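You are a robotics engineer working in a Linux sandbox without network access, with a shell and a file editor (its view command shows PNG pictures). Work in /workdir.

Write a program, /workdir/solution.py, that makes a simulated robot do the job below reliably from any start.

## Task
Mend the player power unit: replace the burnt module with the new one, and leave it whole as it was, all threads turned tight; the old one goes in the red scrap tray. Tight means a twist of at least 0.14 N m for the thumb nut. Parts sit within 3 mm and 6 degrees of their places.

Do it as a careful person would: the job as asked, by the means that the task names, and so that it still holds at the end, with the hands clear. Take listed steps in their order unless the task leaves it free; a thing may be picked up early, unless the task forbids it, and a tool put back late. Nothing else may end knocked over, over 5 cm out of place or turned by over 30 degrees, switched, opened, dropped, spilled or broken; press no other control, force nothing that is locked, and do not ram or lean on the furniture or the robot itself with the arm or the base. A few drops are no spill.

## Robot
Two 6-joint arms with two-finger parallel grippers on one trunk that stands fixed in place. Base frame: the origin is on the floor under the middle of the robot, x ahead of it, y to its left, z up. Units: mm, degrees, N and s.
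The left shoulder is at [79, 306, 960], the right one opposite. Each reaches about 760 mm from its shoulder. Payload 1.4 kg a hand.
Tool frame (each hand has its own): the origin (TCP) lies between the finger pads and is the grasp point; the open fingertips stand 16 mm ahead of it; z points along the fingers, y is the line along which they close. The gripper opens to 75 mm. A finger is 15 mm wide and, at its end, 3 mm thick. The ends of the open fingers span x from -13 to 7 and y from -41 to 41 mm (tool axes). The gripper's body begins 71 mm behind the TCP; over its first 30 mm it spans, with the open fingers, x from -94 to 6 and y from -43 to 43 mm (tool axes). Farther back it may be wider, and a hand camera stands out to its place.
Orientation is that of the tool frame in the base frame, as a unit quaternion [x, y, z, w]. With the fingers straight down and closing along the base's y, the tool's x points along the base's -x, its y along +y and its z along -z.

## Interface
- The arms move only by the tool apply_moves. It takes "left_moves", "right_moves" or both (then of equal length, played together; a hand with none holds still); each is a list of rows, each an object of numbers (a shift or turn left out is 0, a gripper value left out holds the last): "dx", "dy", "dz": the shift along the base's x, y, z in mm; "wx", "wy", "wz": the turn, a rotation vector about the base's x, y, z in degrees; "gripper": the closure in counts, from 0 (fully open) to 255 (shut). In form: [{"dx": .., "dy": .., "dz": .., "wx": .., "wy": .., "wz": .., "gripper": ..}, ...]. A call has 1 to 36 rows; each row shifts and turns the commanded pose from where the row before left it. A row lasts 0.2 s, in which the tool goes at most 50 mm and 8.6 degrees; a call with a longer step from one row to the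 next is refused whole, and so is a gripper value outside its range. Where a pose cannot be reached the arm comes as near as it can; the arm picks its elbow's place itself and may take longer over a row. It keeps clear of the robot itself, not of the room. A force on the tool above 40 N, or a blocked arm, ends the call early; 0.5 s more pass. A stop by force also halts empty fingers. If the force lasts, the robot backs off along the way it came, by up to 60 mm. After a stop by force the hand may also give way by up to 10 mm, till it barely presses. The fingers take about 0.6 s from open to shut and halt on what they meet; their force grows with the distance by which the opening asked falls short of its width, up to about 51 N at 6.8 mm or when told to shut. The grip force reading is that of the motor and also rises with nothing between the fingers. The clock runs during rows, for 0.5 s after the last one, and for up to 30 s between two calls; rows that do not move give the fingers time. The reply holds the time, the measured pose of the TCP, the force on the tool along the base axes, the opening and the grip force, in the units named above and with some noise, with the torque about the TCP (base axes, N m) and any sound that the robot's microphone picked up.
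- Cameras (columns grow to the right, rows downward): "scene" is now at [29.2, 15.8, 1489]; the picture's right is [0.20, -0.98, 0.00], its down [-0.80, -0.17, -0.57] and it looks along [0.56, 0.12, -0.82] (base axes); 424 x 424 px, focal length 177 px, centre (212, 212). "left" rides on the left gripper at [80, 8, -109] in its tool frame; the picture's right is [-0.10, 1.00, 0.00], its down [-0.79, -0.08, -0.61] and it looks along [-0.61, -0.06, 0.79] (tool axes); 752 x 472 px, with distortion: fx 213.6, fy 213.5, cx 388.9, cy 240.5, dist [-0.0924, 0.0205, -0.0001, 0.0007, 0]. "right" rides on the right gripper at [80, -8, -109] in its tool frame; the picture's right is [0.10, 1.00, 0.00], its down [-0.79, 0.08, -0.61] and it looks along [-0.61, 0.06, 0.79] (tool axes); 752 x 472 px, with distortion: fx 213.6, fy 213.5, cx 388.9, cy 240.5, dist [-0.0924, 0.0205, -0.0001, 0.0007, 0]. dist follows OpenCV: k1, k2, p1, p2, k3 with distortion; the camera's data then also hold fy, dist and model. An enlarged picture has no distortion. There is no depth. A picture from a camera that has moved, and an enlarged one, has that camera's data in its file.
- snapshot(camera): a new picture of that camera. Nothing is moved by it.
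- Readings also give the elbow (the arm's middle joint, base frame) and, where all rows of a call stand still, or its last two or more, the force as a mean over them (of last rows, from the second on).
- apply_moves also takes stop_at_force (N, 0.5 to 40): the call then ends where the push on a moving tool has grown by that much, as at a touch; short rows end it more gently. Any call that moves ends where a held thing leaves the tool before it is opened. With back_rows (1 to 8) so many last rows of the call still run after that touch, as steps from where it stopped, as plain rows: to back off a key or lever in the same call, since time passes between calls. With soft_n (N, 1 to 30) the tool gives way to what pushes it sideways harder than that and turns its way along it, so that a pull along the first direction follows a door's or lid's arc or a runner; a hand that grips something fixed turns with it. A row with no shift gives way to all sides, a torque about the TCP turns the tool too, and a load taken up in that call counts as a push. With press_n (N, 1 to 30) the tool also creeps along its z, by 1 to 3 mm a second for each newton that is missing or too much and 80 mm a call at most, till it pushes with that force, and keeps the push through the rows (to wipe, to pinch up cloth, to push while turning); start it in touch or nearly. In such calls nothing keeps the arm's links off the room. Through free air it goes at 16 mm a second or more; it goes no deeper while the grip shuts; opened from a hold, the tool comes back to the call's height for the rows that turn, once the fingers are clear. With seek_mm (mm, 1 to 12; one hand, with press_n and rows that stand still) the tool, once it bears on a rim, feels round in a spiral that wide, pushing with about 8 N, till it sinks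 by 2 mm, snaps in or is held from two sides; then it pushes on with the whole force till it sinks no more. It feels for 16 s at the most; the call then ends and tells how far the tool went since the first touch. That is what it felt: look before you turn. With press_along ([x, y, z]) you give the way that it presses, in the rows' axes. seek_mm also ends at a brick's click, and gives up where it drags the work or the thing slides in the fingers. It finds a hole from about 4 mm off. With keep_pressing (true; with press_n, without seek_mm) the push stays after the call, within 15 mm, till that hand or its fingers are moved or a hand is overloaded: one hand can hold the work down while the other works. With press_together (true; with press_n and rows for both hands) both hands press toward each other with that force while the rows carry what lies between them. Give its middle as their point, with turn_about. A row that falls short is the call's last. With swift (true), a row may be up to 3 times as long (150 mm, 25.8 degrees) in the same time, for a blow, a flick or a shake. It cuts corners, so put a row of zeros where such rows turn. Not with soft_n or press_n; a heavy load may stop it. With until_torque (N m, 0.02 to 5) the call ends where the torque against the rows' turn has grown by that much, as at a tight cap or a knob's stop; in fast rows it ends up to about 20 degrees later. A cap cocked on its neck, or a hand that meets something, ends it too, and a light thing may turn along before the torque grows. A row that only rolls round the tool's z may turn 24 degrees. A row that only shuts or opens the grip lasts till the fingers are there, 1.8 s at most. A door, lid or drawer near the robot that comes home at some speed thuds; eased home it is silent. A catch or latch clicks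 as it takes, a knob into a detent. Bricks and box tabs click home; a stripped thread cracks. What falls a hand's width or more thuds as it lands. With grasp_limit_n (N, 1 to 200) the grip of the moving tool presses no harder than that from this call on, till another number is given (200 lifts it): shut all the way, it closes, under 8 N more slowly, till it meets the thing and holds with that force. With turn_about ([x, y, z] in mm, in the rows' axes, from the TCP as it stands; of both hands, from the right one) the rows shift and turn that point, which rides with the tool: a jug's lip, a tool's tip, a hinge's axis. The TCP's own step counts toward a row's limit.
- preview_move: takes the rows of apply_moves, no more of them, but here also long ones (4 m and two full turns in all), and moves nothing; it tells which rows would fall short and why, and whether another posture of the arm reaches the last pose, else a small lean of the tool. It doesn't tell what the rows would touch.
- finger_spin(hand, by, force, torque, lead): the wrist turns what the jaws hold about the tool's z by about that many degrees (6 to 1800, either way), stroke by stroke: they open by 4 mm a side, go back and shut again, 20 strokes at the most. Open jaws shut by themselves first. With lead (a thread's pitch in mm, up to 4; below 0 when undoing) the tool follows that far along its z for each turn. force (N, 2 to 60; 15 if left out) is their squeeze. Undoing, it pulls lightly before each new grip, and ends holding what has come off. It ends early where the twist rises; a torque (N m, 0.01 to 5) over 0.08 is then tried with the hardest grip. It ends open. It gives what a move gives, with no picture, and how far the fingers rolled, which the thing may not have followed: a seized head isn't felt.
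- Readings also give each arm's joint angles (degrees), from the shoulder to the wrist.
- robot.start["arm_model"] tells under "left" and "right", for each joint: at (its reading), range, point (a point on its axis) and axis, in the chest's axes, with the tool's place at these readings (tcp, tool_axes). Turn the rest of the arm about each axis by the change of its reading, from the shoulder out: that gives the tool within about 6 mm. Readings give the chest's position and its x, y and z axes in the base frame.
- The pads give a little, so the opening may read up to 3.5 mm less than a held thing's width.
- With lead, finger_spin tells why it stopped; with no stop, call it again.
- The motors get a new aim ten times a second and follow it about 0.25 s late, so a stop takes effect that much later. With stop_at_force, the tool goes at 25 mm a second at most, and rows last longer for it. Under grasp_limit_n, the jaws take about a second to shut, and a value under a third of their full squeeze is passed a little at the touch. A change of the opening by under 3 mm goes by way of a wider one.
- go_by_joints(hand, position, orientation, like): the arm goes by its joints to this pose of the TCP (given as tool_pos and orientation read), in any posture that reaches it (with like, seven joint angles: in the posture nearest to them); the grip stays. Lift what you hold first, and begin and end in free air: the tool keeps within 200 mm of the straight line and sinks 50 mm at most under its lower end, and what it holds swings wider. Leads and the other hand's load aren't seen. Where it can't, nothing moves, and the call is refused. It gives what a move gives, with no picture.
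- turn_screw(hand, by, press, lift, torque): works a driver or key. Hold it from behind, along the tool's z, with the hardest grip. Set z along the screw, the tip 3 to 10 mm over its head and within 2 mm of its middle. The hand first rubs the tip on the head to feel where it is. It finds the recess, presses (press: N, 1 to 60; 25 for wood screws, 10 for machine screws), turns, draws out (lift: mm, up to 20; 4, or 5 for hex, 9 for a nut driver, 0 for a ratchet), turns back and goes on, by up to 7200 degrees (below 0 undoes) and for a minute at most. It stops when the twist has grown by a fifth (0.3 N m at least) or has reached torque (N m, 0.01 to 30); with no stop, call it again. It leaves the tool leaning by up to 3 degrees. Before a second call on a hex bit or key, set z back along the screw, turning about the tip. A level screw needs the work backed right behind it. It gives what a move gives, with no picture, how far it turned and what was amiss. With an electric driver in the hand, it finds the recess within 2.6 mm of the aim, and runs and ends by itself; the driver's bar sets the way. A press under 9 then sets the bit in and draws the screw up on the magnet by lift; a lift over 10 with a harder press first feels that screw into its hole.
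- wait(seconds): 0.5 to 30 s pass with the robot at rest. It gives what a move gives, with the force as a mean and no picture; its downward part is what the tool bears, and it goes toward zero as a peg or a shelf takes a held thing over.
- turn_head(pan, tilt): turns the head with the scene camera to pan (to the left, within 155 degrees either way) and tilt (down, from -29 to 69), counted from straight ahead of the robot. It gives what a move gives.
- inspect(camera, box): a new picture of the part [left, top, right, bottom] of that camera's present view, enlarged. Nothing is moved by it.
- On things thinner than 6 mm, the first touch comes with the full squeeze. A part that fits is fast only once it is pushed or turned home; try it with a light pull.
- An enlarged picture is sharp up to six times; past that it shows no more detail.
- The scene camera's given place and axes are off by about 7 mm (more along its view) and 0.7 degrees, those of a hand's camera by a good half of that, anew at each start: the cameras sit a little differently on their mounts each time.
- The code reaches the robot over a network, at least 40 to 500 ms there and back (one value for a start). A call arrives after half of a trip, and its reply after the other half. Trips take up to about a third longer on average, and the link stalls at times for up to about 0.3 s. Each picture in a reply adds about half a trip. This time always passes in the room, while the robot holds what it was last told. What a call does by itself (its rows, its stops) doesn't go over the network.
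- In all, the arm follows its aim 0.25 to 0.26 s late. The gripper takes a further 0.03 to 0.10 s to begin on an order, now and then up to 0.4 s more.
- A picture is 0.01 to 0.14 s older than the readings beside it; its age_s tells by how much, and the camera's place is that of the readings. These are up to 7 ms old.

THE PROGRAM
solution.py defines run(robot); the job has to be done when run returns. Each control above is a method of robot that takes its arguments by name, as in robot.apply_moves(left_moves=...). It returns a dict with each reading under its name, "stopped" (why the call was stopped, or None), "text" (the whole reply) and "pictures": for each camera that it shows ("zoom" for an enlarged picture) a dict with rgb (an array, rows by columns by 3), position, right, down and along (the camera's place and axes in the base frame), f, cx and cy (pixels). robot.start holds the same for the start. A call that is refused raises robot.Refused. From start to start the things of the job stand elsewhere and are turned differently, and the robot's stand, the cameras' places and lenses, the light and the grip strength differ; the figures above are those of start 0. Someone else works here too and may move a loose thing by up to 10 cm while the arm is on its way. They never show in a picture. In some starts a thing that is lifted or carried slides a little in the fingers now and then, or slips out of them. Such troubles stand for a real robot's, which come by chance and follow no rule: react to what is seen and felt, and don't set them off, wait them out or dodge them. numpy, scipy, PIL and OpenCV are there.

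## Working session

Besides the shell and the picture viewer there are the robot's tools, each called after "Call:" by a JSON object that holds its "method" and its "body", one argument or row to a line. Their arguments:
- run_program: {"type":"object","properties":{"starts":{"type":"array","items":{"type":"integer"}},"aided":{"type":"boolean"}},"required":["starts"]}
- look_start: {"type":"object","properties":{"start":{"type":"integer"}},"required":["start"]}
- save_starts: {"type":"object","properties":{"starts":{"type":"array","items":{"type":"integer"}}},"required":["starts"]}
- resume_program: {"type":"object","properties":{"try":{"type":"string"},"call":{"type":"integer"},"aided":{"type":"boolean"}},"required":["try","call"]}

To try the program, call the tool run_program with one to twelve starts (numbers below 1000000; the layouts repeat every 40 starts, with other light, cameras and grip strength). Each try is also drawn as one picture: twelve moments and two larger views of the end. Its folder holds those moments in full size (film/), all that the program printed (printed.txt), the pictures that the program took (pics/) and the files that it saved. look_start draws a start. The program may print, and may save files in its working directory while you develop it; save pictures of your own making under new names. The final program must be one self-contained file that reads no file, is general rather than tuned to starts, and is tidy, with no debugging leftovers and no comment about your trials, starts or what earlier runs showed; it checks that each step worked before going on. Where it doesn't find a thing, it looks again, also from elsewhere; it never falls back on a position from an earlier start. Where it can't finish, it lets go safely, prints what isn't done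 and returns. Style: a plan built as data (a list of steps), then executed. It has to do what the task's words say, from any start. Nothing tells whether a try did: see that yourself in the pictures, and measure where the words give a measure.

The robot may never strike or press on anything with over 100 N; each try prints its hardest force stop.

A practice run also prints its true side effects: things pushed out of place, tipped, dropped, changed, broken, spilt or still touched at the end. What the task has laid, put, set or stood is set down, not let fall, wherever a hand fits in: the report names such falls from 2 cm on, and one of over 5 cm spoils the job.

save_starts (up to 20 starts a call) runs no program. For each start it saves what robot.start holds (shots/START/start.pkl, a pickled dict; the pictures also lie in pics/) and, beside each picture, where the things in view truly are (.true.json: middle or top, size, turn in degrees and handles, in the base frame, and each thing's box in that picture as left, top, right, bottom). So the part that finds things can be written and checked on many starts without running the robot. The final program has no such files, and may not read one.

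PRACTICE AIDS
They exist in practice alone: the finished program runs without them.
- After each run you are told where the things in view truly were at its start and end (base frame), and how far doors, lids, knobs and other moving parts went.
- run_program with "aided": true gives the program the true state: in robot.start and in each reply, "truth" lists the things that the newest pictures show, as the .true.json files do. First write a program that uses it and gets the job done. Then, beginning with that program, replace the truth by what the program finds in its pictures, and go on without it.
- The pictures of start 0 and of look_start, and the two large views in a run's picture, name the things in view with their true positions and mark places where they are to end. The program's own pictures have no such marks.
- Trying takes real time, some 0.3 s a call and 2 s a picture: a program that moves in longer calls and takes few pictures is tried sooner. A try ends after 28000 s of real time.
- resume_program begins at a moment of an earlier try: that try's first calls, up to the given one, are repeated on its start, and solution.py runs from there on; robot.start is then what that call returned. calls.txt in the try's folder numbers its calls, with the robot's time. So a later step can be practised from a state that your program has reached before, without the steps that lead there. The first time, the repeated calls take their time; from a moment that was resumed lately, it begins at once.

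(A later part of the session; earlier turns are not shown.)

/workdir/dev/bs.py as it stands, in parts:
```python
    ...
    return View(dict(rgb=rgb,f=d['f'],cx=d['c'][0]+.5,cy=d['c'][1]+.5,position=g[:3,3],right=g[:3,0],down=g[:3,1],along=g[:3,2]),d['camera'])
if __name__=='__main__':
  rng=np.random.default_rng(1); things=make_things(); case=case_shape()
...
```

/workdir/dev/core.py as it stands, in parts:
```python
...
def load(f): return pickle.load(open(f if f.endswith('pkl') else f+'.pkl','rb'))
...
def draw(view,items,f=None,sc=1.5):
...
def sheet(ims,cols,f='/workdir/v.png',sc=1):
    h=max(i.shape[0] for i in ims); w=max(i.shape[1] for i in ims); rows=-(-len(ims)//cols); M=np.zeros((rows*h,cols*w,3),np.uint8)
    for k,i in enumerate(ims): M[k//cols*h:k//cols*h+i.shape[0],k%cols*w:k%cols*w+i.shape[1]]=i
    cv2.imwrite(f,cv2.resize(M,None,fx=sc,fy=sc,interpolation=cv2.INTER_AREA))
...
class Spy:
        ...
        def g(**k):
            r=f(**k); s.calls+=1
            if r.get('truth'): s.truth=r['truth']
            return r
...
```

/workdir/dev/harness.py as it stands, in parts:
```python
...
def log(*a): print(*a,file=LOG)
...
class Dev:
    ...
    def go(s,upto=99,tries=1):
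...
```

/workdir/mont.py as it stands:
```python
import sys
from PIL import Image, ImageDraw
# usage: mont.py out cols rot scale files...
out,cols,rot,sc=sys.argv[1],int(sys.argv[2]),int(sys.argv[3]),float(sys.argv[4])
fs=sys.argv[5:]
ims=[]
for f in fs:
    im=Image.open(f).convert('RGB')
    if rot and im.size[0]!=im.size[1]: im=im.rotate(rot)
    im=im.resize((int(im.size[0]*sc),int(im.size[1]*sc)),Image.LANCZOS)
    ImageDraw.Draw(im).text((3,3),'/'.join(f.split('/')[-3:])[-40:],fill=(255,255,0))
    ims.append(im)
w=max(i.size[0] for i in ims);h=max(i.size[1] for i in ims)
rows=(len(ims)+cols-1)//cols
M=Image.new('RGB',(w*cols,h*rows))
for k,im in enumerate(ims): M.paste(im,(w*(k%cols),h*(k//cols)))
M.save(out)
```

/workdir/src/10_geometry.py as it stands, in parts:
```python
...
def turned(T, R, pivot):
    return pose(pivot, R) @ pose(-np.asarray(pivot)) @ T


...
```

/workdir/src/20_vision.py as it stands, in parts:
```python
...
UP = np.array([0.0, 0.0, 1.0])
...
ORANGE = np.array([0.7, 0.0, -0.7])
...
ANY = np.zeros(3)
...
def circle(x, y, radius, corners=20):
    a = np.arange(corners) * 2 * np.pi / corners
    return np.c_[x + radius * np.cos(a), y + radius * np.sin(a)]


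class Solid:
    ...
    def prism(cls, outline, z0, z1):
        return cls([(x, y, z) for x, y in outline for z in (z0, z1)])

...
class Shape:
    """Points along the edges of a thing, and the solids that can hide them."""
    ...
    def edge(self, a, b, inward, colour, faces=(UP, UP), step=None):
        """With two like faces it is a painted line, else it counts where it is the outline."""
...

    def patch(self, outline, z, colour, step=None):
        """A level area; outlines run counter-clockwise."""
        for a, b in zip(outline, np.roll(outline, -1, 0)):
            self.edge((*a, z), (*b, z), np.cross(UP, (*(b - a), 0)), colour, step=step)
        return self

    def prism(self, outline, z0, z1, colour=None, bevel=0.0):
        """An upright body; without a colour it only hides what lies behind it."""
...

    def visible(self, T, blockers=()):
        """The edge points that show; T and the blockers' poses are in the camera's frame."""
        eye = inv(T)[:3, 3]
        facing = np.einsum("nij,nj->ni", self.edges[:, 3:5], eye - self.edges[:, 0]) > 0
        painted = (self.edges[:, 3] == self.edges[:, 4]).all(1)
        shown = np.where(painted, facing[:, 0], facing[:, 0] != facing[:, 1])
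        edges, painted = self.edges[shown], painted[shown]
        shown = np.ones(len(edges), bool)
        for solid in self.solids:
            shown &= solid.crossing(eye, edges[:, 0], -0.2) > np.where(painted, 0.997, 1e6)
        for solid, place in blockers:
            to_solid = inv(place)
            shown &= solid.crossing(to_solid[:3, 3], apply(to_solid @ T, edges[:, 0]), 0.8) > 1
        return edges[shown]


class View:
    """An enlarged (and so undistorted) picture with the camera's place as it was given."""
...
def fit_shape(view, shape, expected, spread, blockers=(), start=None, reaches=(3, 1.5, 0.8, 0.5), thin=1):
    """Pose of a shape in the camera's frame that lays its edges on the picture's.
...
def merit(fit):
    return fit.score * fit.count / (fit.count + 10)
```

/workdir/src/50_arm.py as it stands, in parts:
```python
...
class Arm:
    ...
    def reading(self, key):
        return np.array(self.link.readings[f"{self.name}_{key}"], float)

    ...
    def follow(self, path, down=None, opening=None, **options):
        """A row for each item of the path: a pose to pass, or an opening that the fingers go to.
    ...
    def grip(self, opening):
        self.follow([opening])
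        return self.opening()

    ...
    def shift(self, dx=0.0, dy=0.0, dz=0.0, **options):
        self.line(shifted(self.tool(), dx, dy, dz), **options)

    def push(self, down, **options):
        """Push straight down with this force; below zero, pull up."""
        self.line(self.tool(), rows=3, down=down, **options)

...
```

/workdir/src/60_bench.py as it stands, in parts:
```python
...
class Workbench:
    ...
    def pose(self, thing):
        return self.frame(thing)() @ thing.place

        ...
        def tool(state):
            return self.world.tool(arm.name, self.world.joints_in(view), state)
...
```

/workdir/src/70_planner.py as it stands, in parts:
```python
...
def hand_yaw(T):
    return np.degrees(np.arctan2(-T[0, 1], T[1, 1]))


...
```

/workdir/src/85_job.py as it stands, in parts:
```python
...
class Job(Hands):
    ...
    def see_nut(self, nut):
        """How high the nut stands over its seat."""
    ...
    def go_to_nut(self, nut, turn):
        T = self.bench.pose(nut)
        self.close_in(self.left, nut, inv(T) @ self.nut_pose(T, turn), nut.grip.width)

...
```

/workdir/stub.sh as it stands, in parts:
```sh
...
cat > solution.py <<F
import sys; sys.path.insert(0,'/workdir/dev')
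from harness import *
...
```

```bash
cd /workdir; ls runs | tail -20; grep -n "!!!!!\|=====" runs/032_start0/log.txt | head -60; grep -n "rub_in" runs/032_start*/log.txt | grep -v "off " | awk -F: '{print $1}' | uniq -c; grep -n "off .* mate" runs/032_start*/log.txt | cut -c1-200
```

```text
024_start31
024_start34
024_start9
025_start0
026_start0
027_start0
027_start25
027_start34
027_start4
028_start0
029_start0
030_start0
031_start0
032_start0
032_start2
032_start3
032_start7
033_start3
034_start0
034_start3
1:===== 0 ('survey',)   0.0 #0
12:===== 1 ('draw_near',)  20.2 #10
26:===== 2 ('unscrew', 'left nut')  43.5 #23
87:===== 3 ('unscrew', 'right nut') 160.5 #78
149:===== 4 ('take_off', 'cover') 281.3 #134
167:===== 5 ('take_off', 'clamp') 310.5 #151
199:===== 6 ('take_off', 'heat sink') 366.1 #182
217:===== 7 ('scrap', 'burnt module') 394.7 #199
249:===== 8 ('fit', 'new module') 450.1 #230
313:===== 9 ('fit', 'heat sink') 553.3 #287
345:===== 10 ('fit', 'clamp') 598.5 #315
379:===== 11 ('fit', 'cover') 636.6 #344
409:===== 12 ('screw_on', 'right nut') 679.8 #370
470:===== 13 ('screw_on', 'left nut') 870.6 #423
481:!!!!! screw_on left nut: the left arm stopped in row 7 (left hand): the held thing left the tool; the commanded pose is now the measured one
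542:!!!!! screw_on left nut: the left nut does not turn tight
572:!!!!! screw_on left nut: the left nut does not turn tight
602:!!!!! screw_on left nut: the left nut does not turn tight
636:!!!!! screw_on left nut: the left nut does not turn tight
673:!!!!! screw_on left nut: the left nut does not turn tight
      2 runs/032_start0/log.txt
      4 runs/032_start2/log.txt
      4 runs/032_start3/log.txt
      4 runs/032_start7/log.txt
runs/032_start0/log.txt:298:      off new module mate [0.41 0.78 3.8 ] tilt 0.2 [([-19.0, -6.0, 25.0], 1)]
runs/032_start0/log.txt:302:      off new module mate [-0.67  0.27  1.39] tilt 0.3 [([-20.0, -6.0, 22.0], 1)]
runs/032_start0/log.txt:336:      off heat sink mate [ 0.42  1.03 -0.08] tilt 0.2 [([-20.0, -6.0, 31.0], 1)]
runs/032_start0/log.txt:337:      off heat sink mate [ 0.42  1.03 -0.08] tilt 0.2 [([-20.0, -6.0, 31.0], 1)]
runs/032_start0/log.txt:367:      off clamp mate [ 0.04 -0.1   0.2 ] tilt 0.3 [([-20.0, -6.0, 39.0], 1)]
runs/032_start0/log.txt:368:      off clamp mate [ 0.04 -0.1   0.2 ] tilt 0.3 [([-20.0, -6.0, 39.0], 1)]
runs/032_start0/log.txt:401:      off cover mate [-0.57 -0.25  0.82] tilt 0.2 [([-1.0, -1.0, 43.0], 0)]
runs/032_start0/log.txt:402:      off cover mate [-0.57 -0.25  0.82] tilt 0.2 [([-1.0, -1.0, 43.0], 0)]
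runs/032_start0/log.txt:429:      off right nut mate [0.67 0.28 4.09] tilt 0.2 [([78.0, 0.0, 64.0], 0)]
runs/032_start0/log.txt:430:      off right nut mate [0.67 0.28 4.09] tilt 0.2 [([78.0, 0.0, 64.0], 0)]
runs/032_start0/log.txt:511:      off left nut mate [ 0.33 -0.02 -3.72] tilt 0.2 [([78.0, 0.0, 59.0], 0)]
runs/032_start0/log.txt:512:      off left nut mate [ 0.33 -0.02 -3.72] tilt 0.2 [([78.0, 0.0, 59.0], 0)]
runs/032_start2/log.txt:386:      off new module mate [0.22 0.27 0.72] tilt 0.1 [([-19.0, -5.0, 22.0], 1)]
runs/032_start2/log.txt:387:      off new module mate [0.22 0.27 0.72] tilt 0.1 [([-19.0, -5.0, 22.0], 1)]
runs/032_start2/log.txt:427:      off heat sink mate [-0.35  0.54 -1.04] tilt 0.1 [([-20.0, -6.0, 31.0], 1)]
runs/032_start2/log.txt:428:      off heat sink mate [-0.35  0.54 -1.04] tilt 0.1 [([-20.0, -6.0, 31.0], 1)]
runs/032_start2/log.txt:461:      off clamp mate [-0.48  0.21 -0.12] tilt 0.2 [([-20.0, -6.0, 39.0], 0)]
runs/032_start2/log.txt:462:      off clamp mate [-0.48  0.21 -0.12] tilt 0.2 [([-20.0, -6.0, 39.0], 0)]
runs/032_start2/log.txt:521:      off cover mate [-0.12  0.03 -2.16] tilt 0.3 [([0.0, 0.0, 43.0], 0)]
runs/032_start2/log.txt:522:      off cover mate [-0.12  0.03 -2.16] tilt 0.3 [([0.0, 0.0, 43.0], 0)]
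runs/032_start2/log.txt:552:      off right nut mate [ 0.03 -0.24  8.3 ] tilt 0.3 [([80.0, -1.0, 68.0], 1)]
runs/032_start2/log.txt:556:      off right nut mate [-1.97 -1.09  4.96] tilt 0.2 [([79.0, -0.0, 64.0], 0)]
runs/032_start2/log.txt:615:      off left nut mate [0.94 0.12 8.03] tilt 0.1 [([78.0, 0.0, 59.0], 0)]
runs/032_start2/log.txt:619:      off left nut mate [-2.26 -1.18  4.28] tilt 0.3 [([78.0, 0.0, 59.0], 0)]
runs/032_start3/log.txt:329:      off new module mate [-1.84  0.17 -0.01] tilt 0.2 [([-20.0, -6.0, 21.0], 1)]
runs/032_start3/log.txt:330:      off new module mate [-1.84  0.17 -0.01] tilt 0.2 [([-20.0, -6.0, 21.0], 1)]
runs/032_start3/log.txt:363:      off heat sink mate [-0.22 -0.43 -0.41] tilt 0.5 [([-21.0, -6.0, 31.0], 0)]
runs/032_start3/log.txt:364:      off heat sink mate [-0.22 -0.43 -0.41] tilt 0.5 [([-21.0, -6.0, 31.0], 0)]
runs/032_start3/log.txt:393:      off clamp mate [-0.3   0.1  -0.14] tilt 0.3 [([-20.0, -6.0, 39.0], 1)]
runs/032_start3/log.txt:394:      off clamp mate [-0.3   0.1  -0.14] tilt 0.3 [([-20.0, -6.0, 39.0], 1)]
runs/032_start3/log.txt:427:      off cover mate [-0.66 -0.19 -0.23] tilt 0.2 [([1.0, 1.0, 43.0], 0), ([154.0, 397.0, 15.0], 0)]
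runs/032_start3/log.txt:428:      off cover mate [-0.66 -0.19 -0.23] tilt 0.2 [([1.0, 1.0, 43.0], 0), ([154.0, 397.0, 15.0], 0)]
runs/032_start3/log.txt:458:      off right nut mate [-0.62  0.13  6.19] tilt 0.4 [([79.0, -0.0, 67.0], 3)]
runs/032_start3/log.txt:462:      off right nut mate [-1.33 -0.26  4.2 ] tilt 0.1 [([78.0, -0.0, 64.0], 1)]
runs/032_start3/log.txt:523:      off left nut mate [0.44 0.09 7.15] tilt 0.1 [([77.0, 0.0, 59.0], 0)]
runs/032_start3/log.txt:527:      off left nut mate [-0.86 -1.47  6.95] tilt 0.3 [([77.0, 0.0, 59.0], 0)]
runs/032_start3/log.txt:600:      off left nut mate [-0.14  0.23  4.07] tilt 0.3 [([78.0, -2.0, 60.0], 1)]
runs/032_start3/log.txt:601:      off left nut mate [-0.14  0.23  4.07] tilt 0.3 [([78.0, -2.0, 60.0], 1)]
runs/032_start7/log.txt:437:      off new module mate [-0.55  0.35 -0.4 ] tilt 0.1 [([-21.0, -6.0, 21.0], 0)]
runs/032_start7/log.txt:438:      off new module mate [-0.55  0.35 -0.4 ] tilt 0.1 [([-21.0, -6.0, 21.0], 0)]
runs/032_start7/log.txt:470:      off heat sink mate [0.28 0.62 1.97] tilt 0.6 [([-21.0, -5.0, 33.0], 0)]
runs/032_start7/log.txt:474:      off heat sink mate [-0.23 -0.87  0.5 ] tilt 0.2 [([-21.0, -6.0, 31.0], 1)]
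runs/032_start7/log.txt:510:      off clamp mate [-0.5  -0.12 -0.33] tilt 0.4 [([-21.0, -6.0, 39.0], 0)]
runs/032_start7/log.txt:511:      off clamp mate [-0.5  -0.12 -0.33] tilt 0.4 [([-21.0, -6.0, 39.0], 0)]
runs/032_start7/log.txt:548:      off cover mate [-0.28  0.39 -1.13] tilt 0.3 [([-1.0, 1.0, 43.0], 0), ([161.0, 387.0, 15.0], 0)]
runs/032_start7/log.txt:549:      off cover mate [-0.28  0.39 -1.13] tilt 0.3 [([-1.0, 1.0, 43.0], 0), ([161.0, 387.0, 15.0], 0)]
runs/032_start7/log.txt:577:      off right nut mate [ 0.34 -1.01  6.63] tilt 0.2 [([79.0, -1.0, 68.0], 1)]
runs/032_start7/log.txt:581:      off right nut mate [-0.26 -1.48  6.75] tilt 0.2 [([79.0, -1.0, 68.0], 1)]
runs/032_start7/log.txt:617:      off right nut mate [0.58 0.71 2.64] tilt 0.2 [([77.0, 0.0, 64.0], 0)]
runs/032_start7/log.txt:618:      off right nut mate [0.58 0.71 2.64] tilt 0.2 [([77.0, 0.0, 64.0], 0)]
runs/032_start7/log.txt:687:      off left nut mate [-0.61 -0.33  3.26] tilt 0.3 [([78.0, 1.0, 59.0], 0)]
runs/032_start7/log.txt:688:      off left nut mate [-0.61 -0.33  3.26] tilt 0.3 [([78.0, 1.0, 59.0], 0)]
```

```bash
cd /workdir; grep -n "nut" runs/032_start0/log.txt | grep " v[0-9]" | head -50; ls runs/032_start0 | grep -v "^v[0-9]"
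```

```text
33: 52.3 #30 v014_leftnut l sc 1.00 n 66 d [0.  0.2 0.2] [-0.   0.1 -0. ] 0.1s
42: 73.8 #38 v016_leftnut l sc 0.98 n 66 d [-0.   0.  -0.1] [-0.2  0.1 -0. ] 0.1s
51: 95.5 #46 v018_leftnut l sc 1.00 n 66 d [-0.   0.2  0. ] [-0.  0. -0.] 0.0s
60:117.0 #54 v020_leftnut l sc 1.00 n 66 d [-0.   0.1 -0.2] [-0.1  0.  -0. ] 0.2s
70:140.0 #63 v022_leftnut l sc 0.98 n 66 d [ 0.3  0.4 -0.4] [-0.1  0.2 -0.1] 0.1s
77:147.5 #69 v023_leftnut l sc 0.97 n 40 d [ 0.  -0.2 -1. ] [ 0.2  0.1 -0.2] 0.1s
79:151.8 #71 v024_leftnut l sc 1.00 n 38 d [0.4 0.4 0.2] [-0.6 -0.1 -0.2] 0.1s
86:160.5 #78 v025_leftnut l sc 0.98 n 66 d [-2.   0.2  1.2] [ 0.   0.2 -0.2] 1.3s
94:171.6 #85 v029_rightnut l sc 0.98 n 66 d [-0.4 -0.1 -0.2] [-0.1 -0.2 -0. ] 0.1s
105:195.1 #95 v031_rightnut l sc 1.00 n 66 d [-0.2  0.1  0.4] [-0.1 -0.   0. ] 0.1s
115:218.0 #104 v033_rightnut l sc 1.00 n 66 d [-0.3  0.1 -0.2] [-0.3 -0.1  0. ] 0.1s
124:239.6 #112 v035_rightnut l sc 1.00 n 66 d [-0.3  0.4  0.2] [-0.2 -0.2  0.1] 0.1s
134:262.0 #121 v037_rightnut l sc 1.00 n 66 d [ 0.   0.6 -0.4] [-0.2 -0.   0.1] 0.1s
140:268.5 #126 v038_rightnut l sc 0.97 n 40 d [ 0.1 -0.8  0. ] [ 0.7 -2.1 -0. ] 0.1s
142:273.9 #128 v039_rightnut l sc 1.00 n 40 d [-0.7  0.4 -0.1] [-0.   1.1 -0. ] 0.1s
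148:281.3 #134 v040_rightnut l sc 0.97 n 66 d [-1.   0.6  1.5] [ 0.2  0.2 -1.6] 1.2s
411:684.8 #372 v119_rightnut l sc 1.00 n 66 d [-0.4  0.6  1.1] [ 0.2 -0.1  0.2] 0.8s
413:687.3 #374 v120_rightnut l sc 1.00 n 66 d [-0.  -0.9 -0.2] [ 0.2  0.  -0.2] 0.8s
417:692.1 #378 v121_rightnut l sc 1.00 n 38 d [ 1.5  0.4 -0.2] [-0.5  1.2 -0.2] 0.1s
418:692.1 #379 v122_rightnut l sc 1.00 n 39 d [ 0.5 -0.1 -0.2] [ 0.8 -1.1 -0.3] 0.2s
421:698.3 #382 v124_rightnut l sc 1.00 n 40 d [ 0.5  0.4 -1.3] [-0.6 -1.1  0.1] 0.1s
424:701.4 #385 v126_rightnut l sc 0.97 n 40 d [0.1 0.  0.3] [-0.2  0.4 -0.2] 0.1s
434:710.1 #393 v128_rightnut l sc 0.98 n 66 d [ 0.3 -0.1 -1.2] [-0.   0.2 -0. ] 0.1s
444:733.2 #402 v130_rightnut l sc 0.97 n 66 d [0.4 0.1 0.2] [0.1 0.1 0. ] 0.1s
453:755.0 #410 v132_rightnut l sc 0.95 n 66 d [ 0.4 -0.1  0. ] [ 0.   0.2 -0. ] 0.1s
458:832.2 #414 v134_rightnut l sc 0.98 n 66 d [ 0.7 -1.3 -1.3] [ 0.2  0.2 -0.3] 0.1s
467:867.6 #422 v136_rightnut l sc 0.98 n 66 d [ 0.5 -1.3 -0.9] [ 0.2  0.2 -0.3] 0.1s
472:874.8 #425 v137_leftnut l sc 1.00 n 66 d [3.8 0.8 0.1] [ 0.2 -0.   0.9] 0.9s
474:877.5 #427 v138_leftnut l sc 1.00 n 66 d [-0.  -1.   0.3] [0.6 0.  0. ] 0.6s
478:882.4 #431 v139_leftnut l sc 1.00 n 45 d [ 0.2  0.6 -1.4] [-1.7 -0.3 -0.4] 0.1s
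479:882.4 #432 v140_leftnut l sc 0.96 n 49 d [ 0.2  0.  -0. ] [-0.4 -0.  -0.2] 0.1s
483:888.5 #435 v141_find_leftnut l (array([459., 354., 754.]), 'yaw 156 tilt 0') 1.1s
484:888.5 #436 v142_find_leftnut l (array([459., 354., 754.]), 'yaw 86 tilt 0') 1.3s
485:888.5 #437 v143_leftnut l sc 0.95 n 66 d [-0.2 -0.7 -1.7] [0.2 0.1 1.5] 0.7s
488:896.3 #439 v144_leftnut l sc 0.82 n 55 d [-1.2 -0.6 -1.6] [-0.2 -0.3  0.6] 1.0s
490:899.0 #441 v145_leftnut l sc 0.83 n 42 d [-0.7 -0.3  0.3] [-0.4 -1.  -1.8] 0.8s
495:905.6 #446 v146_leftnut l sc 0.86 n 36 d [ 0.9  0.6 -0.1] [-1.9  2.7 -0.1] 0.3s
496:905.6 #447 v147_leftnut l sc 0.86 n 29 d [-0.4 -0.1  0.5] [-0.7 -2.5 -0.2] 0.2s
499:911.1 #450 v149_leftnut l sc 0.93 n 41 d [ 0.2 -0.  -1.5] [0.2 1.8 0. ] 0.2s
502:914.1 #453 v151_leftnut l sc 0.93 n 40 d [ 0.9 -0.   0.3] [ 0.3  0.1 -0.2] 0.2s
516:927.6 #465 v153_leftnut l sc 0.94 n 66 d [ 1.2  0.6 -7.9] [-0.1  0.1 -0.2] 0.2s
524:998.7 #472 v155_leftnut l sc 0.95 n 66 d [ 0.5 -0.  -1. ] [-0.1 -0.1 -0. ] 0.1s
529:1062.8 #476 v157_leftnut l sc 0.88 n 48 d [ 0.4 -0.4 -0. ] [0.1 0.1 0.1] 0.1s
540:1132.4 #486 v159_leftnut l sc 0.92 n 66 d [ 0.3 -0.2 -0.2] [ 0.1 -0.   0. ] 0.1s
550:1142.4 #494 v163_leftnut l sc 0.94 n 48 d [ 0.4  0.1 -0.7] [-0.1  0.1 -0. ] 0.1s
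556:1215.6 #499 v165_leftnut l sc 0.95 n 66 d [0.2 0.3 0.2] [ 0.  -0.1 -0.1] 0.0s
563:1286.9 #505 v167_leftnut l sc 0.94 n 66 d [ 0.4 -0.1  0.2] [-0.  -0.1  0. ] 0.2s
570:1361.9 #511 v169_leftnut l sc 0.94 n 66 d [ 0.3 -0.3 -0.2] [0.2 0.1 0.1] 0.2s
580:1372.4 #519 v173_leftnut l sc 0.95 n 41 d [ 0.4 -0.1 -0.4] [-0.   0.2  0. ] 0.1s
588:1451.3 #526 v175_leftnut l sc 0.95 n 66 d [0.2 0.1 0.4] [-0.  0. -0.] 0.1s
calls.txt
film
film.png
log.txt
pics
printed.txt
solution.py
start.pkl
state0.pkl
state1.pkl
state10.pkl
state11.pkl
state12.pkl
state13.pkl
state2.pkl
state3.pkl
state4.pkl
state5.pkl
state6.pkl
state7.pkl
state8.pkl
state9.pkl
state_fail.pkl
```

```bash
cd /workdir; d=runs/032_start0; python3 mont.py v.png 3 0 0.7 $d/v119_*.jpg $d/v122_*.jpg $d/v141_*.jpg $d/v142_*.jpg $d/v143_*.jpg $d/v144_*.jpg $d/v146_*.jpg $d/v149_*.jpg $d/v153_*.jpg; sed -n 470,492p $d/log.txt | cut -c1-220
```

```text
===== 13 ('screw_on', 'left nut') 870.6 #423
874.8 #424 l travel<close_in U [-164.1  -19.3   42.9] F [-0.1, -1.1, -0.2] op 35.8   
874.8 #425 v137_leftnut l sc 1.00 n 66 d [3.8 0.8 0.1] [ 0.2 -0.   0.9] 0.9s
877.5 #426 l settle<close_in U [-163.3  -17.5   19.8] F [0.1, -0.9, 0.1] op 35.8   
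877.5 #427 v138_leftnut l sc 1.00 n 66 d [-0.  -1.   0.3] [0.6 0.  0. ] 0.6s
880.0 #428 l settle<close_in U [-163.5  -16.9   10. ] F [-0.9, -0.5, 0.7] op 35.8   
881.1 #429 l grip<shut_on U [-164.   -17.     9.9] F [-1.5, -0.4, -0.1] op 20.5   
882.4 #430 l shift<pick U [-163.4  -16.6   23.4] F [-2.2, -1.8, 0.2] op 20.5   
882.4 #431 v139_leftnut l sc 1.00 n 45 d [ 0.2  0.6 -1.4] [-1.7 -0.3 -0.4] 0.1s
882.4 #432 v140_leftnut l sc 0.96 n 49 d [ 0.2  0.  -0. ] [-0.4 -0.  -0.2] 0.1s
886.5 #433 l travel<offer U [-152.7  -14.1  115.1] F [-1.3, 0.0, 0.3] op 14.7  stopped in row 7 (left hand): the held thing left the tool; the commanded pose is now the measured one 
!!!!! screw_on left nut: the left arm stopped in row 7 (left hand): the held thing left the tool; the commanded pose is now the measured one
888.5 #434 l travel<look_from_above U [-154.1  -13.9   98.4] F [0.4, -1.7, 0.6] op 50.4   
888.5 #435 v141_find_leftnut l (array([459., 354., 754.]), 'yaw 156 tilt 0') 1.1s
888.5 #436 v142_find_leftnut l (array([459., 354., 754.]), 'yaw 86 tilt 0') 1.3s
888.5 #437 v143_leftnut l sc 0.95 n 66 d [-0.2 -0.7 -1.7] [0.2 0.1 1.5] 0.7s
      off left nut on_seat [-41.28 -15.36 -53.02] tilt 0.2 [([78.0, 0.0, 59.0], 0)]
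896.3 #438 l travel<close_in U [-120.5  -15.3   40.5] F [-0.1, 0.0, 0.7] op 35.4   
896.3 #439 v144_leftnut l sc 0.82 n 55 d [-1.2 -0.6 -1.6] [-0.2 -0.3  0.6] 1.0s
899.0 #440 l settle<close_in U [-118.   -15.5   18.2] F [-1.6, -0.1, 1.3] op 35.4   
899.0 #441 v145_leftnut l sc 0.83 n 42 d [-0.7 -0.3  0.3] [-0.4 -1.  -1.8] 0.8s
901.6 #442 l settle<close_in U [-117.7  -12.9    8.9] F [1.0, -0.2, -0.6] op 35.4   
902.6 #443 l settle<close_in U [-118.2  -15.2    6.9] F [0.6, 0.0, 0.7] op 35.4   
```

View /workdir/v.png

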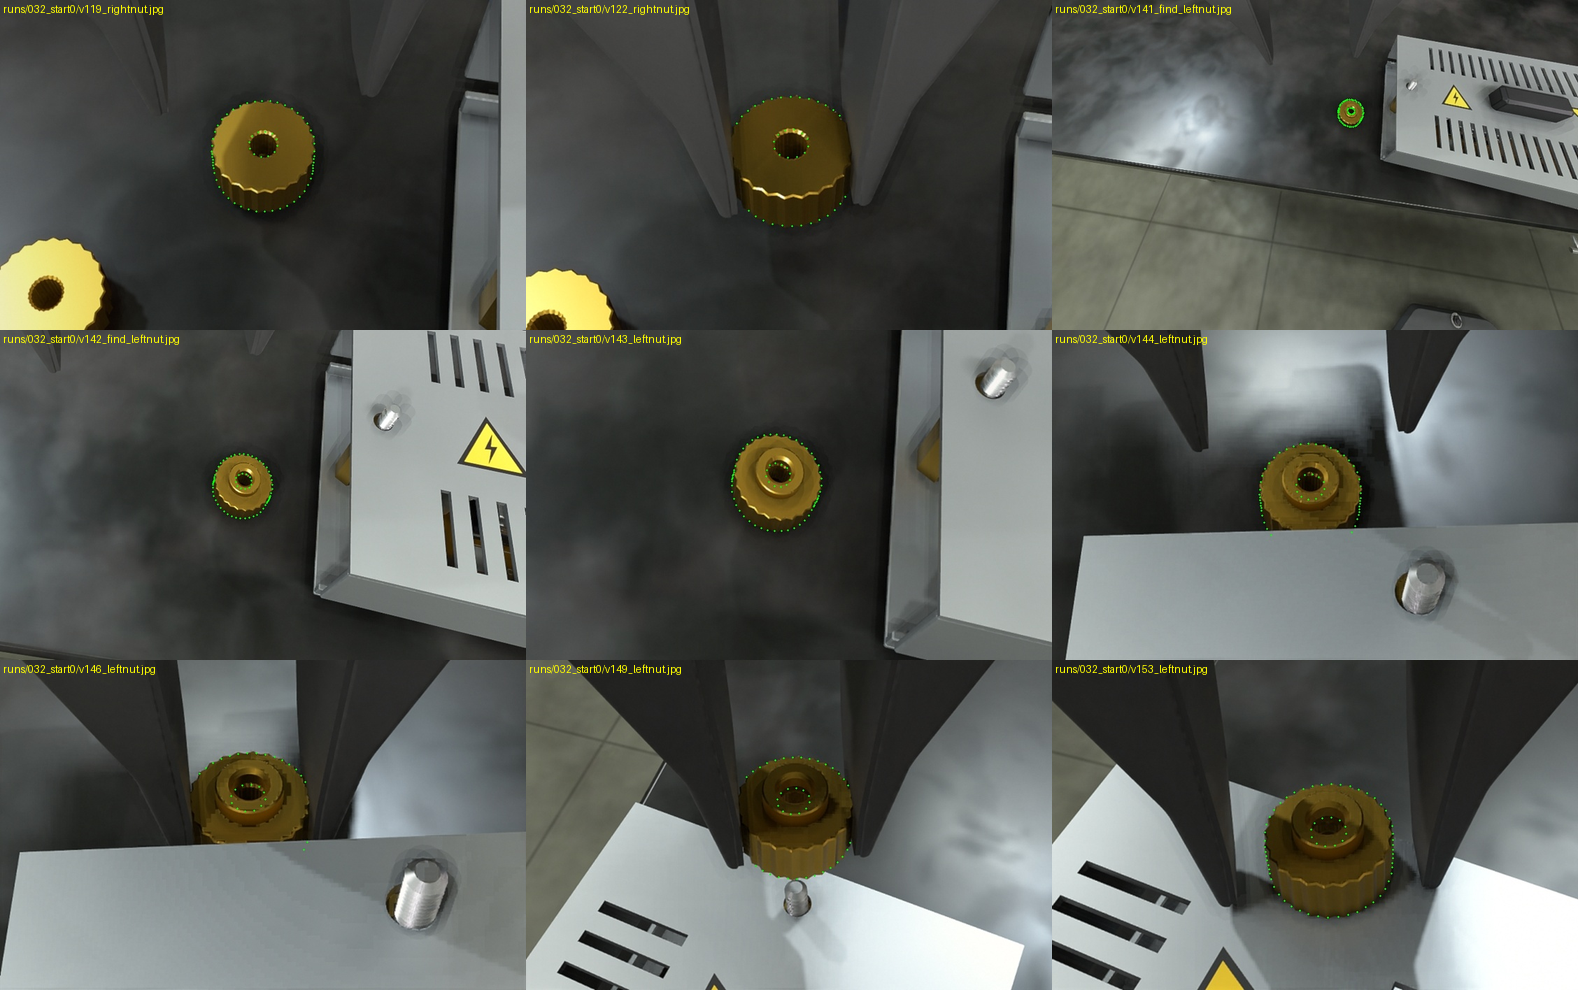

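```bash
cd /workdir; python3 - <<'E'
import re
p='src/20_vision.py'; s=open(p).read()
s=s.replace('''    def patch(self, outline, z, colour, step=None):
        """A level area; outlines run counter-clockwise."""
        for a, b in zip(outline, np.roll(outline, -1, 0)):
            self.edge((*a, z), (*b, z), np.cross(UP, (*(b - a), 0)), colour, step=step)
''','''    def patch(self, outline, z, colour, step=None, face=UP):
        """A level area; outlines run counter-clockwise."""
        for a, b in zip(outline, np.roll(outline, -1, 0)):
            self.edge((*a, z), (*b, z), np.cross(UP, (*(b - a), 0)), colour, (face, face), step)
''')
open(p,'w').write(s)
E
cat > dev/nuts.py <<'E'
import sys; sys.path.insert(0,'/workdir/dev')
from core import *
def vw(f):
    d=load(f); rgb=cv2.imdecode(d['png'],1); g=d['given']
    return View(dict(rgb=rgb,f=d['f'],cx=d['c'][0]+.5,cy=d['c'][1]+.5,position=g[:3,3],right=g[:3,0],down=g[:3,1],along=g[:3,2]),d['camera']),d
def shp(hub=6,bore=3.75,col=ANY):
    s=Shape(1.2).prism(circle(0,0,10.8),4,14,ORANGE,0.4).patch(circle(0,0,3.1,12),14,col,1.5)
    return s.prism(circle(0,0,hub,16),0,4,ANY).patch(circle(0,0,bore,16),0,ANY,1.5,-UP)
if __name__=='__main__':
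  flip=pose((0,0,18),rot(x=180)); ims=[]
  S=shp()
  for st in (0,2,3,7):
    for f in sorted(glob.glob(f'/workdir/runs/032_start{st}/v*nut.pkl')):
        if 'find' in f: continue
        v,d=vw(f); T=d['fit'][0]; sp=np.diag(np.square([2,2,2,2,2,.1]))
        a=fit_shape(v,S,T,sp,d['blockers']); b=fit_shape(v,S,T@flip,sp,d['blockers'])
        ud=st==0 and int(f.split('/v')[-1][:3])>140
        print(f[-28:],'UD' if ud else '  ','%.2f %d  %.2f %d  diff %.2f'%(a.score,a.count,b.score,b.count,merit(b)-merit(a)),'<<<' if ud!=(merit(b)>merit(a)) else '')
        if ud and len(ims)<6: ims.append(draw(v,[(S,b.pose,d['blockers'])],sc=1))
  sheet(ims,3,sc=.7)
E
python3 dev/nuts.py > /tmp/o.txt; grep UD /tmp/o.txt; grep -v UD /tmp/o.txt | sort -k7 -n | tail -12; wc -l /tmp/o.txt
```

```text
/032_start0/v143_leftnut.pkl UD 0.95 66  0.99 70  diff 0.03 
/032_start0/v144_leftnut.pkl UD 0.82 55  0.88 59  diff 0.06 
/032_start0/v145_leftnut.pkl UD 0.79 43  0.87 47  diff 0.08 
/032_start0/v146_leftnut.pkl UD 0.87 31  0.94 34  diff 0.07 
/032_start0/v147_leftnut.pkl UD 0.86 29  0.94 32  diff 0.07 
/032_start0/v149_leftnut.pkl UD 0.90 40  1.00 44  diff 0.09 
/032_start0/v151_leftnut.pkl UD 0.88 40  1.00 44  diff 0.11 
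/032_start0/v153_leftnut.pkl UD 0.95 66  0.99 70  diff 0.03 
/032_start0/v155_leftnut.pkl UD 0.92 66  1.00 70  diff 0.07 
/032_start0/v157_leftnut.pkl UD 0.92 66  1.00 70  diff 0.07 
/032_start0/v159_leftnut.pkl UD 0.95 66  1.00 70  diff 0.05 
/032_start0/v163_leftnut.pkl UD 1.00 53  0.99 70  diff 0.02 
/032_start0/v165_leftnut.pkl UD 0.95 66  1.00 52  diff 0.01 
/032_start0/v167_leftnut.pkl UD 0.90 50  0.98 61  diff 0.10 
/032_start0/v169_leftnut.pkl UD 0.89 46  1.00 50  diff 0.10 
/032_start0/v173_leftnut.pkl UD 0.96 50  0.98 57  diff 0.04 
/032_start0/v175_leftnut.pkl UD 0.96 48  0.98 52  diff 0.03 
/032_start0/v177_leftnut.pkl UD 0.94 48  0.98 59  diff 0.06 
/032_start0/v179_leftnut.pkl UD 0.95 55  0.97 70  diff 0.05 
/032_start0/v183_leftnut.pkl UD 0.96 48  0.96 50  diff 0.01 
/032_start0/v185_leftnut.pkl UD 0.94 66  1.00 70  diff 0.06 
/032_start0/v187_leftnut.pkl UD 0.92 51  1.00 70  diff 0.10 
/032_start0/v189_leftnut.pkl UD 0.89 64  0.97 70  diff 0.08 
/032_start0/v193_leftnut.pkl UD 0.90 48  1.00 50  diff 0.09 
/032_start0/v195_leftnut.pkl UD 0.92 66  1.00 51  diff 0.03 
/032_start0/v197_leftnut.pkl UD 0.92 48  0.99 69  diff 0.10 
/032_start0/v199_leftnut.pkl UD 0.91 47  0.91 46  diff -0.00 <<<
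032_start3/v145_rightnut.pkl    0.94 66  0.81 70  diff -0.10 
032_start7/v190_rightnut.pkl    0.97 66  0.84 70  diff -0.10 
/032_start7/v020_leftnut.pkl    0.94 66  0.84 70  diff -0.08 
/032_start2/v195_leftnut.pkl    0.94 66  0.87 70  diff -0.05 
/032_start2/v199_leftnut.pkl    0.97 66  0.90 70  diff -0.05 
/032_start3/v164_leftnut.pkl    0.09 66  0.03 70  diff -0.05 
/032_start3/v175_leftnut.pkl    0.76 66  0.70 70  diff -0.05 
/032_start7/v207_leftnut.pkl    0.94 66  0.87 70  diff -0.05 
/032_start3/v176_leftnut.pkl    0.59 66  0.56 70  diff -0.03 
032_start7/v174_rightnut.pkl    0.03 66  0.00 70  diff -0.03 
032_start7/v175_rightnut.pkl    0.08 66  0.07 70  diff -0.00 
/032_start3/v163_leftnut.pkl    0.06 66  0.07 70  diff 0.01 <<<
201 /tmp/o.txt
```

View /workdir/v.png

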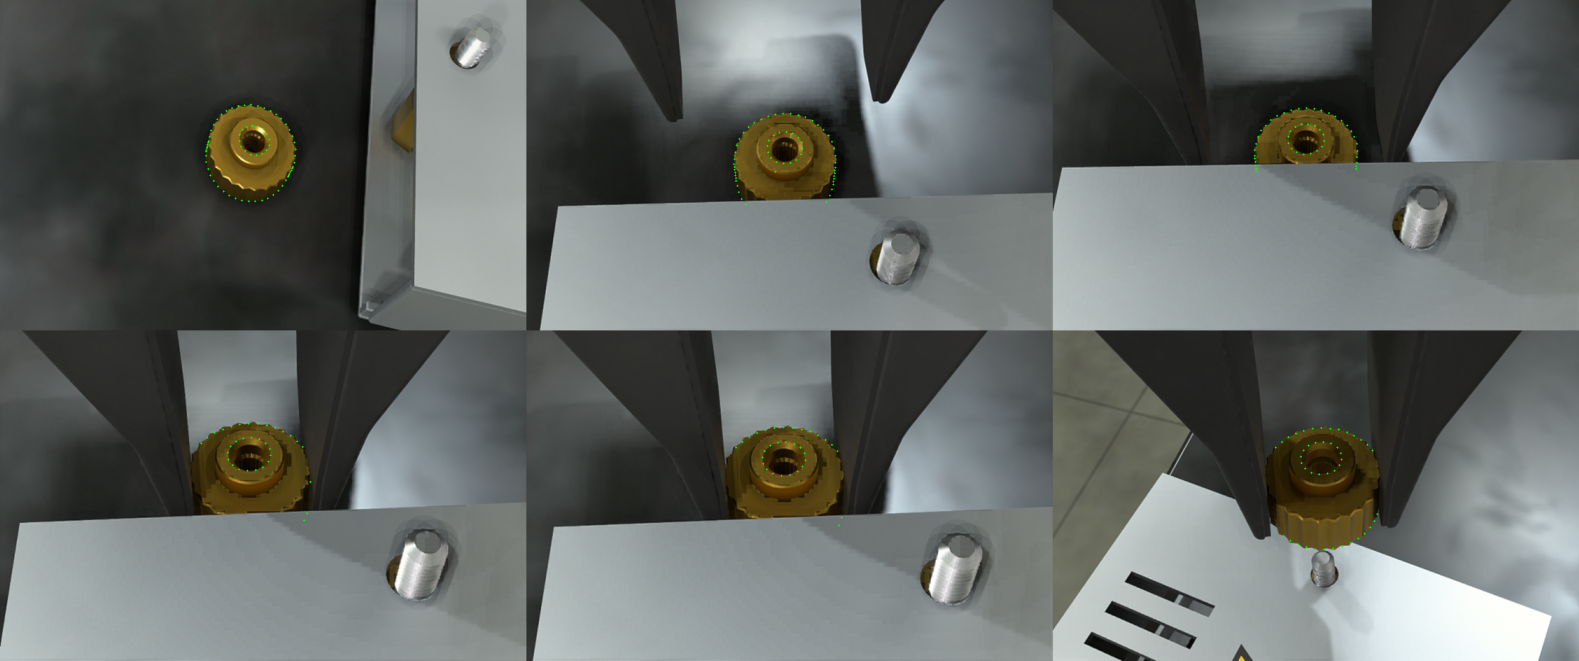

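```bash
cd /workdir; sed -i 's/return s.prism(circle(0,0,hub,16),0,4,ANY).patch(circle(0,0,bore,16),0,ANY,1.5,-UP)/return s.prism(circle(0,0,hub,16),0,4,ORANGE).patch(circle(0,0,bore,16),0,ANY,1.5,-UP).patch(circle(0,0,hub-.2,24),0,ANY,1.5,-UP)/' dev/nuts.py; python3 dev/nuts.py > /tmp/o.txt; grep UD /tmp/o.txt | sort -k8 -n | head -8; grep -v UD /tmp/o.txt | sort -k7 -n | tail -12
```

```text
/032_start0/v163_leftnut.pkl UD 1.00 53  1.00 76  diff 0.04 
/032_start0/v183_leftnut.pkl UD 0.96 48  0.96 74  diff 0.05 
/032_start0/v143_leftnut.pkl UD 0.95 66  0.98 94  diff 0.06 
/032_start0/v153_leftnut.pkl UD 0.95 66  0.98 94  diff 0.06 
/032_start0/v165_leftnut.pkl UD 0.95 66  1.00 82  diff 0.06 
/032_start0/v159_leftnut.pkl UD 0.95 66  1.00 94  diff 0.07 
/032_start0/v175_leftnut.pkl UD 0.96 48  0.97 76  diff 0.07 
/032_start0/v173_leftnut.pkl UD 0.96 50  1.00 76  diff 0.08 
/032_start3/v195_leftnut.pkl    0.98 66  0.71 94  diff -0.21 
/032_start7/v207_leftnut.pkl    0.94 66  0.67 94  diff -0.21 
032_start0/v128_rightnut.pkl    0.95 66  0.69 94  diff -0.20 
/032_start3/v175_leftnut.pkl    0.76 66  0.52 94  diff -0.19 
/032_start3/v189_leftnut.pkl    0.97 66  0.72 94  diff -0.19 
/032_start2/v199_leftnut.pkl    0.97 66  0.73 94  diff -0.18 
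/032_start2/v195_leftnut.pkl    0.94 66  0.71 94  diff -0.17 
/032_start3/v176_leftnut.pkl    0.59 66  0.44 94  diff -0.12 
/032_start3/v163_leftnut.pkl    0.06 66  0.04 94  diff -0.01 
/032_start3/v164_leftnut.pkl    0.09 66  0.09 94  diff -0.00 
032_start7/v174_rightnut.pkl    0.03 66  0.03 94  diff 0.00 <<<
032_start7/v175_rightnut.pkl    0.08 66  0.11 94  diff 0.03 <<<
```

```bash
cd /workdir; sed -n 374,404p runs/032_start2/log.txt | cut -c1-200; echo; sed -n 290,312p runs/032_start0/log.txt | cut -c1-200;  echo; sed -n 322,338p runs/032_start3/log.txt | cut -c1-200
```

```text
725.5 #359 v120_newmodule l sc 0.99 n 72 d [-1.1 -0.2  0.5] [0.4 0.3 0.4] 0.1s
729.9 #360 l settle<offer U [-19.4  -6.5  36.1] F [-2.3, -0.3, 0.6] op 18.7   
729.9 #361 v121_case l sc 0.93 n 285 d [-0.3 -0.6  0.1] [ 0.1 -0.  -0. ] 0.2s
729.9 #362 v122_newmodule l sc 0.99 n 67 d [-1.6  0.2  0.5] [-0.3  0.2 -0.1] 0.1s
732.7 #363 l settle<offer U [-19.4  -4.5  30.9] F [-0.5, -0.3, -0.3] op 18.7   
733.7 #364 l settle<offer U [-19.   -4.8  30.8] F [0.2, -1.0, 0.7] op 18.7   
734.8 #365 l settle<offer U [-20.6  -6.5  27.9] F [-1.7, 0.3, 0.0] op 18.7   
736.1 #366 l settle<offer U [-17.8  -6.   29.4] F [1.5, 0.3, -0.4] op 18.7   
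737.1 #367 l settle<offer U [-19.9  -5.9  29.4] F [0.6, 0.1, -0.4] op 18.7   
738.2 #368 l settle<offer U [-19.   -6.   29.3] F [-1.1, 0.4, 0.2] op 18.7   
739.4 #369 l sink<mate U [-20.4  -5.6  25.7] F [-0.9, 0.2, -0.2] op 18.7   
740.6 #370 l sink<mate U [-18.6  -5.2  24.8] F [0.0, -0.2, 2.8] op 18.7   
      off new module mate [0.22 0.27 0.72] tilt 0.1 [([-19.0, -5.0, 22.0], 1)]
      off new module mate [0.22 0.27 0.72] tilt 0.1 [([-19.0, -5.0, 22.0], 1)]
742.1 #371 l push<press_home U [-18.9  -5.7  24.9] F [-0.2, 0.7, 2.9] op 18.7 lead -6.6  
743.5 #372 l push<press_home U [-19.5  -5.7  24.2] F [0.4, 1.0, 5.0] op 18.7 lead -13.0  
745.1 #373 l push<press_home U [-19.   -5.9  23.7] F [-0.2, 0.3, 9.0] op 18.7 lead -19.2  
746.7 #374 l push<press_home U [-19.5  -6.4  23.2] F [-1.4, 0.2, 10.8] op 18.7 lead -25.3  
748.1 #375 l push<press_home U [-19.8  -5.9  22.9] F [0.3, -0.6, 12.6] op 18.7 lead -31.2  
749.6 #376 l push<press_home U [-19.3  -5.   26. ] F [-0.9, 0.8, -0.3] op 18.7 lead 4.5  
      off new module press_home [-0.59  0.38  1.92] tilt 0.4 [([-19.0, -5.0, 23.0], 1)]
751.0 #377 l push<fit U [-19.4  -4.8  26.1] F [0.7, -0.3, 1.1] op 18.7 lead -1.1  
752.3 #378 l grip<let_go U [-19.7  -5.   26. ] F [-0.3, -1.1, -0.5] op 34.1 lead -1.2  
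753.9 #379 l shift<let_go U [-19.2  -4.8  61.2] F [1.2, 0.3, -0.8] op 34.1   
753.9 #380 v123_case l sc 0.92 n 348 d [0.7 0.2 0.2] [ 0.  -0.1 -0.1] 0.2s
753.9 #381 v124_newmodule l sc 0.99 n 95 d [-0.5 -0.3 -0.1] [ 0.5 -0.5 -0.7] 0.3s
      off new module on_seat [-1.13  0.28  1.95] tilt 0.3 [([-19.0, -5.0, 22.0], 0)]
753.9 #382 v125_case l sc 0.92 n 351 d [ 0.1 -0.   0. ] [ 0. -0. -0.] 0.1s
===== 9 ('fit', 'heat sink') 753.9 #382
762.0 #383 l travel<close_in U [-149.1   65.6   43.7] F [0.0, -0.4, 0.2] op 39.0   
762.0 #384 v126_heatsink l sc 1.00 n 209 d [-2.1 -0.6 -0.6] [ 0.6 -0.2  0.1] 2.3s

529.1 #270 v081_case l sc 0.94 n 314 d [-1.1 -1.8  0.1] [-0.1  0.   0. ] 1.8s
529.1 #271 v082_newmodule l sc 0.99 n 75 d [ 1.1 -0.4  0.6] [0.9 0.3 1.1] 0.1s
533.8 #272 l settle<offer U [-20.7  -6.8  40.7] F [-1.9, -0.7, -0.1] op 18.8   
533.8 #273 v083_case l sc 0.94 n 285 d [ 0.3 -0.4 -0.5] [-0.  -0.1 -0. ] 0.3s
533.8 #274 v084_newmodule l sc 0.99 n 67 d [ 0.1 -0.2 -0.7] [ 0.1 -0.1  0.4] 0.2s
536.4 #275 l settle<offer U [-20.9  -6.2  33.9] F [-2.5, 0.0, 0.6] op 18.8   
537.6 #276 l sink<mate U [-20.3  -4.7  31.9] F [0.4, -1.1, 3.1] op 18.8   
538.8 #277 l sink<mate U [-20.6  -4.6  31.7] F [-0.1, 0.3, 3.6] op 18.8   
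      off new module mate [0.41 0.78 3.8 ] tilt 0.2 [([-19.0, -6.0, 25.0], 1)]
      off new module rub_in [0.41 0.78 3.8 ] tilt 0.2 [([-19.0, -6.0, 25.0], 1)]
540.3 #278 l push<rub_in U [-20.3  -4.6  31.9] F [-0.3, 0.4, 2.1] op 18.8 lead -4.8  
546.2 #279 l rub_in<mate U [-21.7  -5.1  29.3] F [0.3, -1.1, 0.2] op 18.8 lead -4.7  
      off new module mate [-0.67  0.27  1.39] tilt 0.3 [([-20.0, -6.0, 22.0], 1)]
547.6 #280 l push<press_home U [-22.5  -4.8  28.6] F [0.3, -1.0, 0.2] op 18.8 lead -7.1  ['heard: snap']
549.0 #281 l push<press_home U [-21.9  -4.7  29.2] F [-1.3, -0.3, -1.7] op 18.8 lead 4.8  
      off new module press_home [-0.83  0.59  1.26] tilt 0.7 [([-20.0, -6.0, 22.0], 1)]
550.4 #282 l push<fit U [-21.2  -4.7  29. ] F [-1.3, 0.8, -0.7] op 18.8 lead -1.2  
551.7 #283 l grip<let_go U [-21.3  -3.5  28.6] F [-0.4, 1.1, 0.4] op 33.7 lead -1.0  
553.3 #284 l shift<let_go U [-20.7  -0.3  61.9] F [-0.6, 0.6, 0.0] op 33.7   
553.3 #285 v085_case l sc 0.90 n 334 d [ 0.3 -0.1  1. ] [ 0.  -0.1 -0. ] 0.2s
553.3 #286 v086_newmodule l sc 0.99 n 95 d [ 0.1 -0.8 -1.2] [-0.3 -0.3 -1.2] 0.3s
      off new module on_seat [-0.16 -0.16 -0.08] tilt 1.2 [([-20.0, -6.0, 21.0], 0)]
553.3 #287 v087_case l sc 0.91 n 334 d [0.  0.1 0.1] [ 0.1 -0.  -0. ] 0.1s

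598.8 #304 v100_case l sc 0.95 n 277 d [ 0.1 -0.2  0.6] [ 0.2 -0.  -0. ] 0.2s
598.8 #305 v101_newmodule l sc 1.00 n 69 d [-0.4  0.   0.8] [-0.   0.1 -0. ] 0.1s
601.4 #306 l settle<offer U [-20.2  -5.7  32.1] F [0.6, 0.2, 0.4] op 19.1   
602.3 #307 l settle<offer U [-20.1  -6.4  31.8] F [0.0, -0.2, -0.5] op 19.1   
603.5 #308 l sink<mate U [-20.6  -5.6  29. ] F [0.2, 0.2, 1.2] op 19.1   
604.7 #309 l sink<mate U [-20.1  -6.4  25.6] F [-1.2, 1.3, 1.9] op 19.1   ['heard: snap']
605.8 #310 l sink<mate U [-21.5  -6.4  25.4] F [0.2, 0.8, 5.6] op 19.1   
      off new module mate [-1.84  0.17 -0.01] tilt 0.2 [([-20.0, -6.0, 21.0], 1)]
      off new module mate [-1.84  0.17 -0.01] tilt 0.2 [([-20.0, -6.0, 21.0], 1)]
607.2 #311 l push<press_home U [-21.   -6.8  25.5] F [0.6, -0.1, 3.6] op 19.1 lead -7.0  
608.6 #312 l push<press_home U [-20.9  -6.3  26.4] F [1.9, -0.1, -1.7] op 19.1 lead 4.8  
      off new module press_home [-1.22  0.36  0.98] tilt 0.2 [([-20.0, -6.0, 21.0], 1)]
609.9 #313 l push<fit U [-20.9  -6.6  25.7] F [-0.2, -0.1, 0.6] op 19.1 lead -1.2  
611.2 #314 l grip<let_go U [-21.3  -6.5  25.8] F [0.3, 0.4, 0.6] op 33.9 lead -0.5  
612.8 #315 l shift<let_go U [-21.9  -6.3  60. ] F [0.0, 0.3, -0.9] op 33.9   
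612.8 #316 v102_case l sc 0.92 n 323 d [-0.5  0.1  0.3] [ 0.  -0.   0.1] 0.2s
612.8 #317 v103_newmodule l sc 1.00 n 94 d [-0.1 -0.1  0.1] [-0.2 -0.5  0.4] 0.4s
```

```bash
cd /workdir; cat > solution.py <<'E'
import sys; sys.path.insert(0,'/workdir/dev')
from harness import *
def run(robot):
    d=Dev(robot); j=d.job; L=j.left; d.go(upto=2)
    def tr():
        r=robot.snapshot(camera='scene'); return [(t['name'][:9],t['centre'],t.get('yaw')) for t in r['truth'] if 'nut' in t['name'] or 'case' in t['name']]
    try:
      for name,press,top in (('left nut',6,0.45),('right nut',0.01,0.3)):
        t=j.things[name]; j.go_to_nut(t,30); L.grip(0); L.push(press); start=L.tool(); log(tr())
        for turn in range(3,70,3):
            T=turned(start,rot(z=-turn),start[:3,3]); L.follow([T,T,T,T],down=press)
            m=L.reading('ft_torque'); log('turn',turn,'got %.1f'%(hand_yaw(L.tool())-hand_yaw(start)),m,tr() if turn%6==0 else '')
            if m[2]>top: break
        log(tr()); L.push(0); log(L.reading('ft_torque')); L.grip(36); L.shift(dz=32); log(tr()); j.see_nut(t)
    except Exception: log(traceback.format_exc())
E
```

```text
(no output)
```

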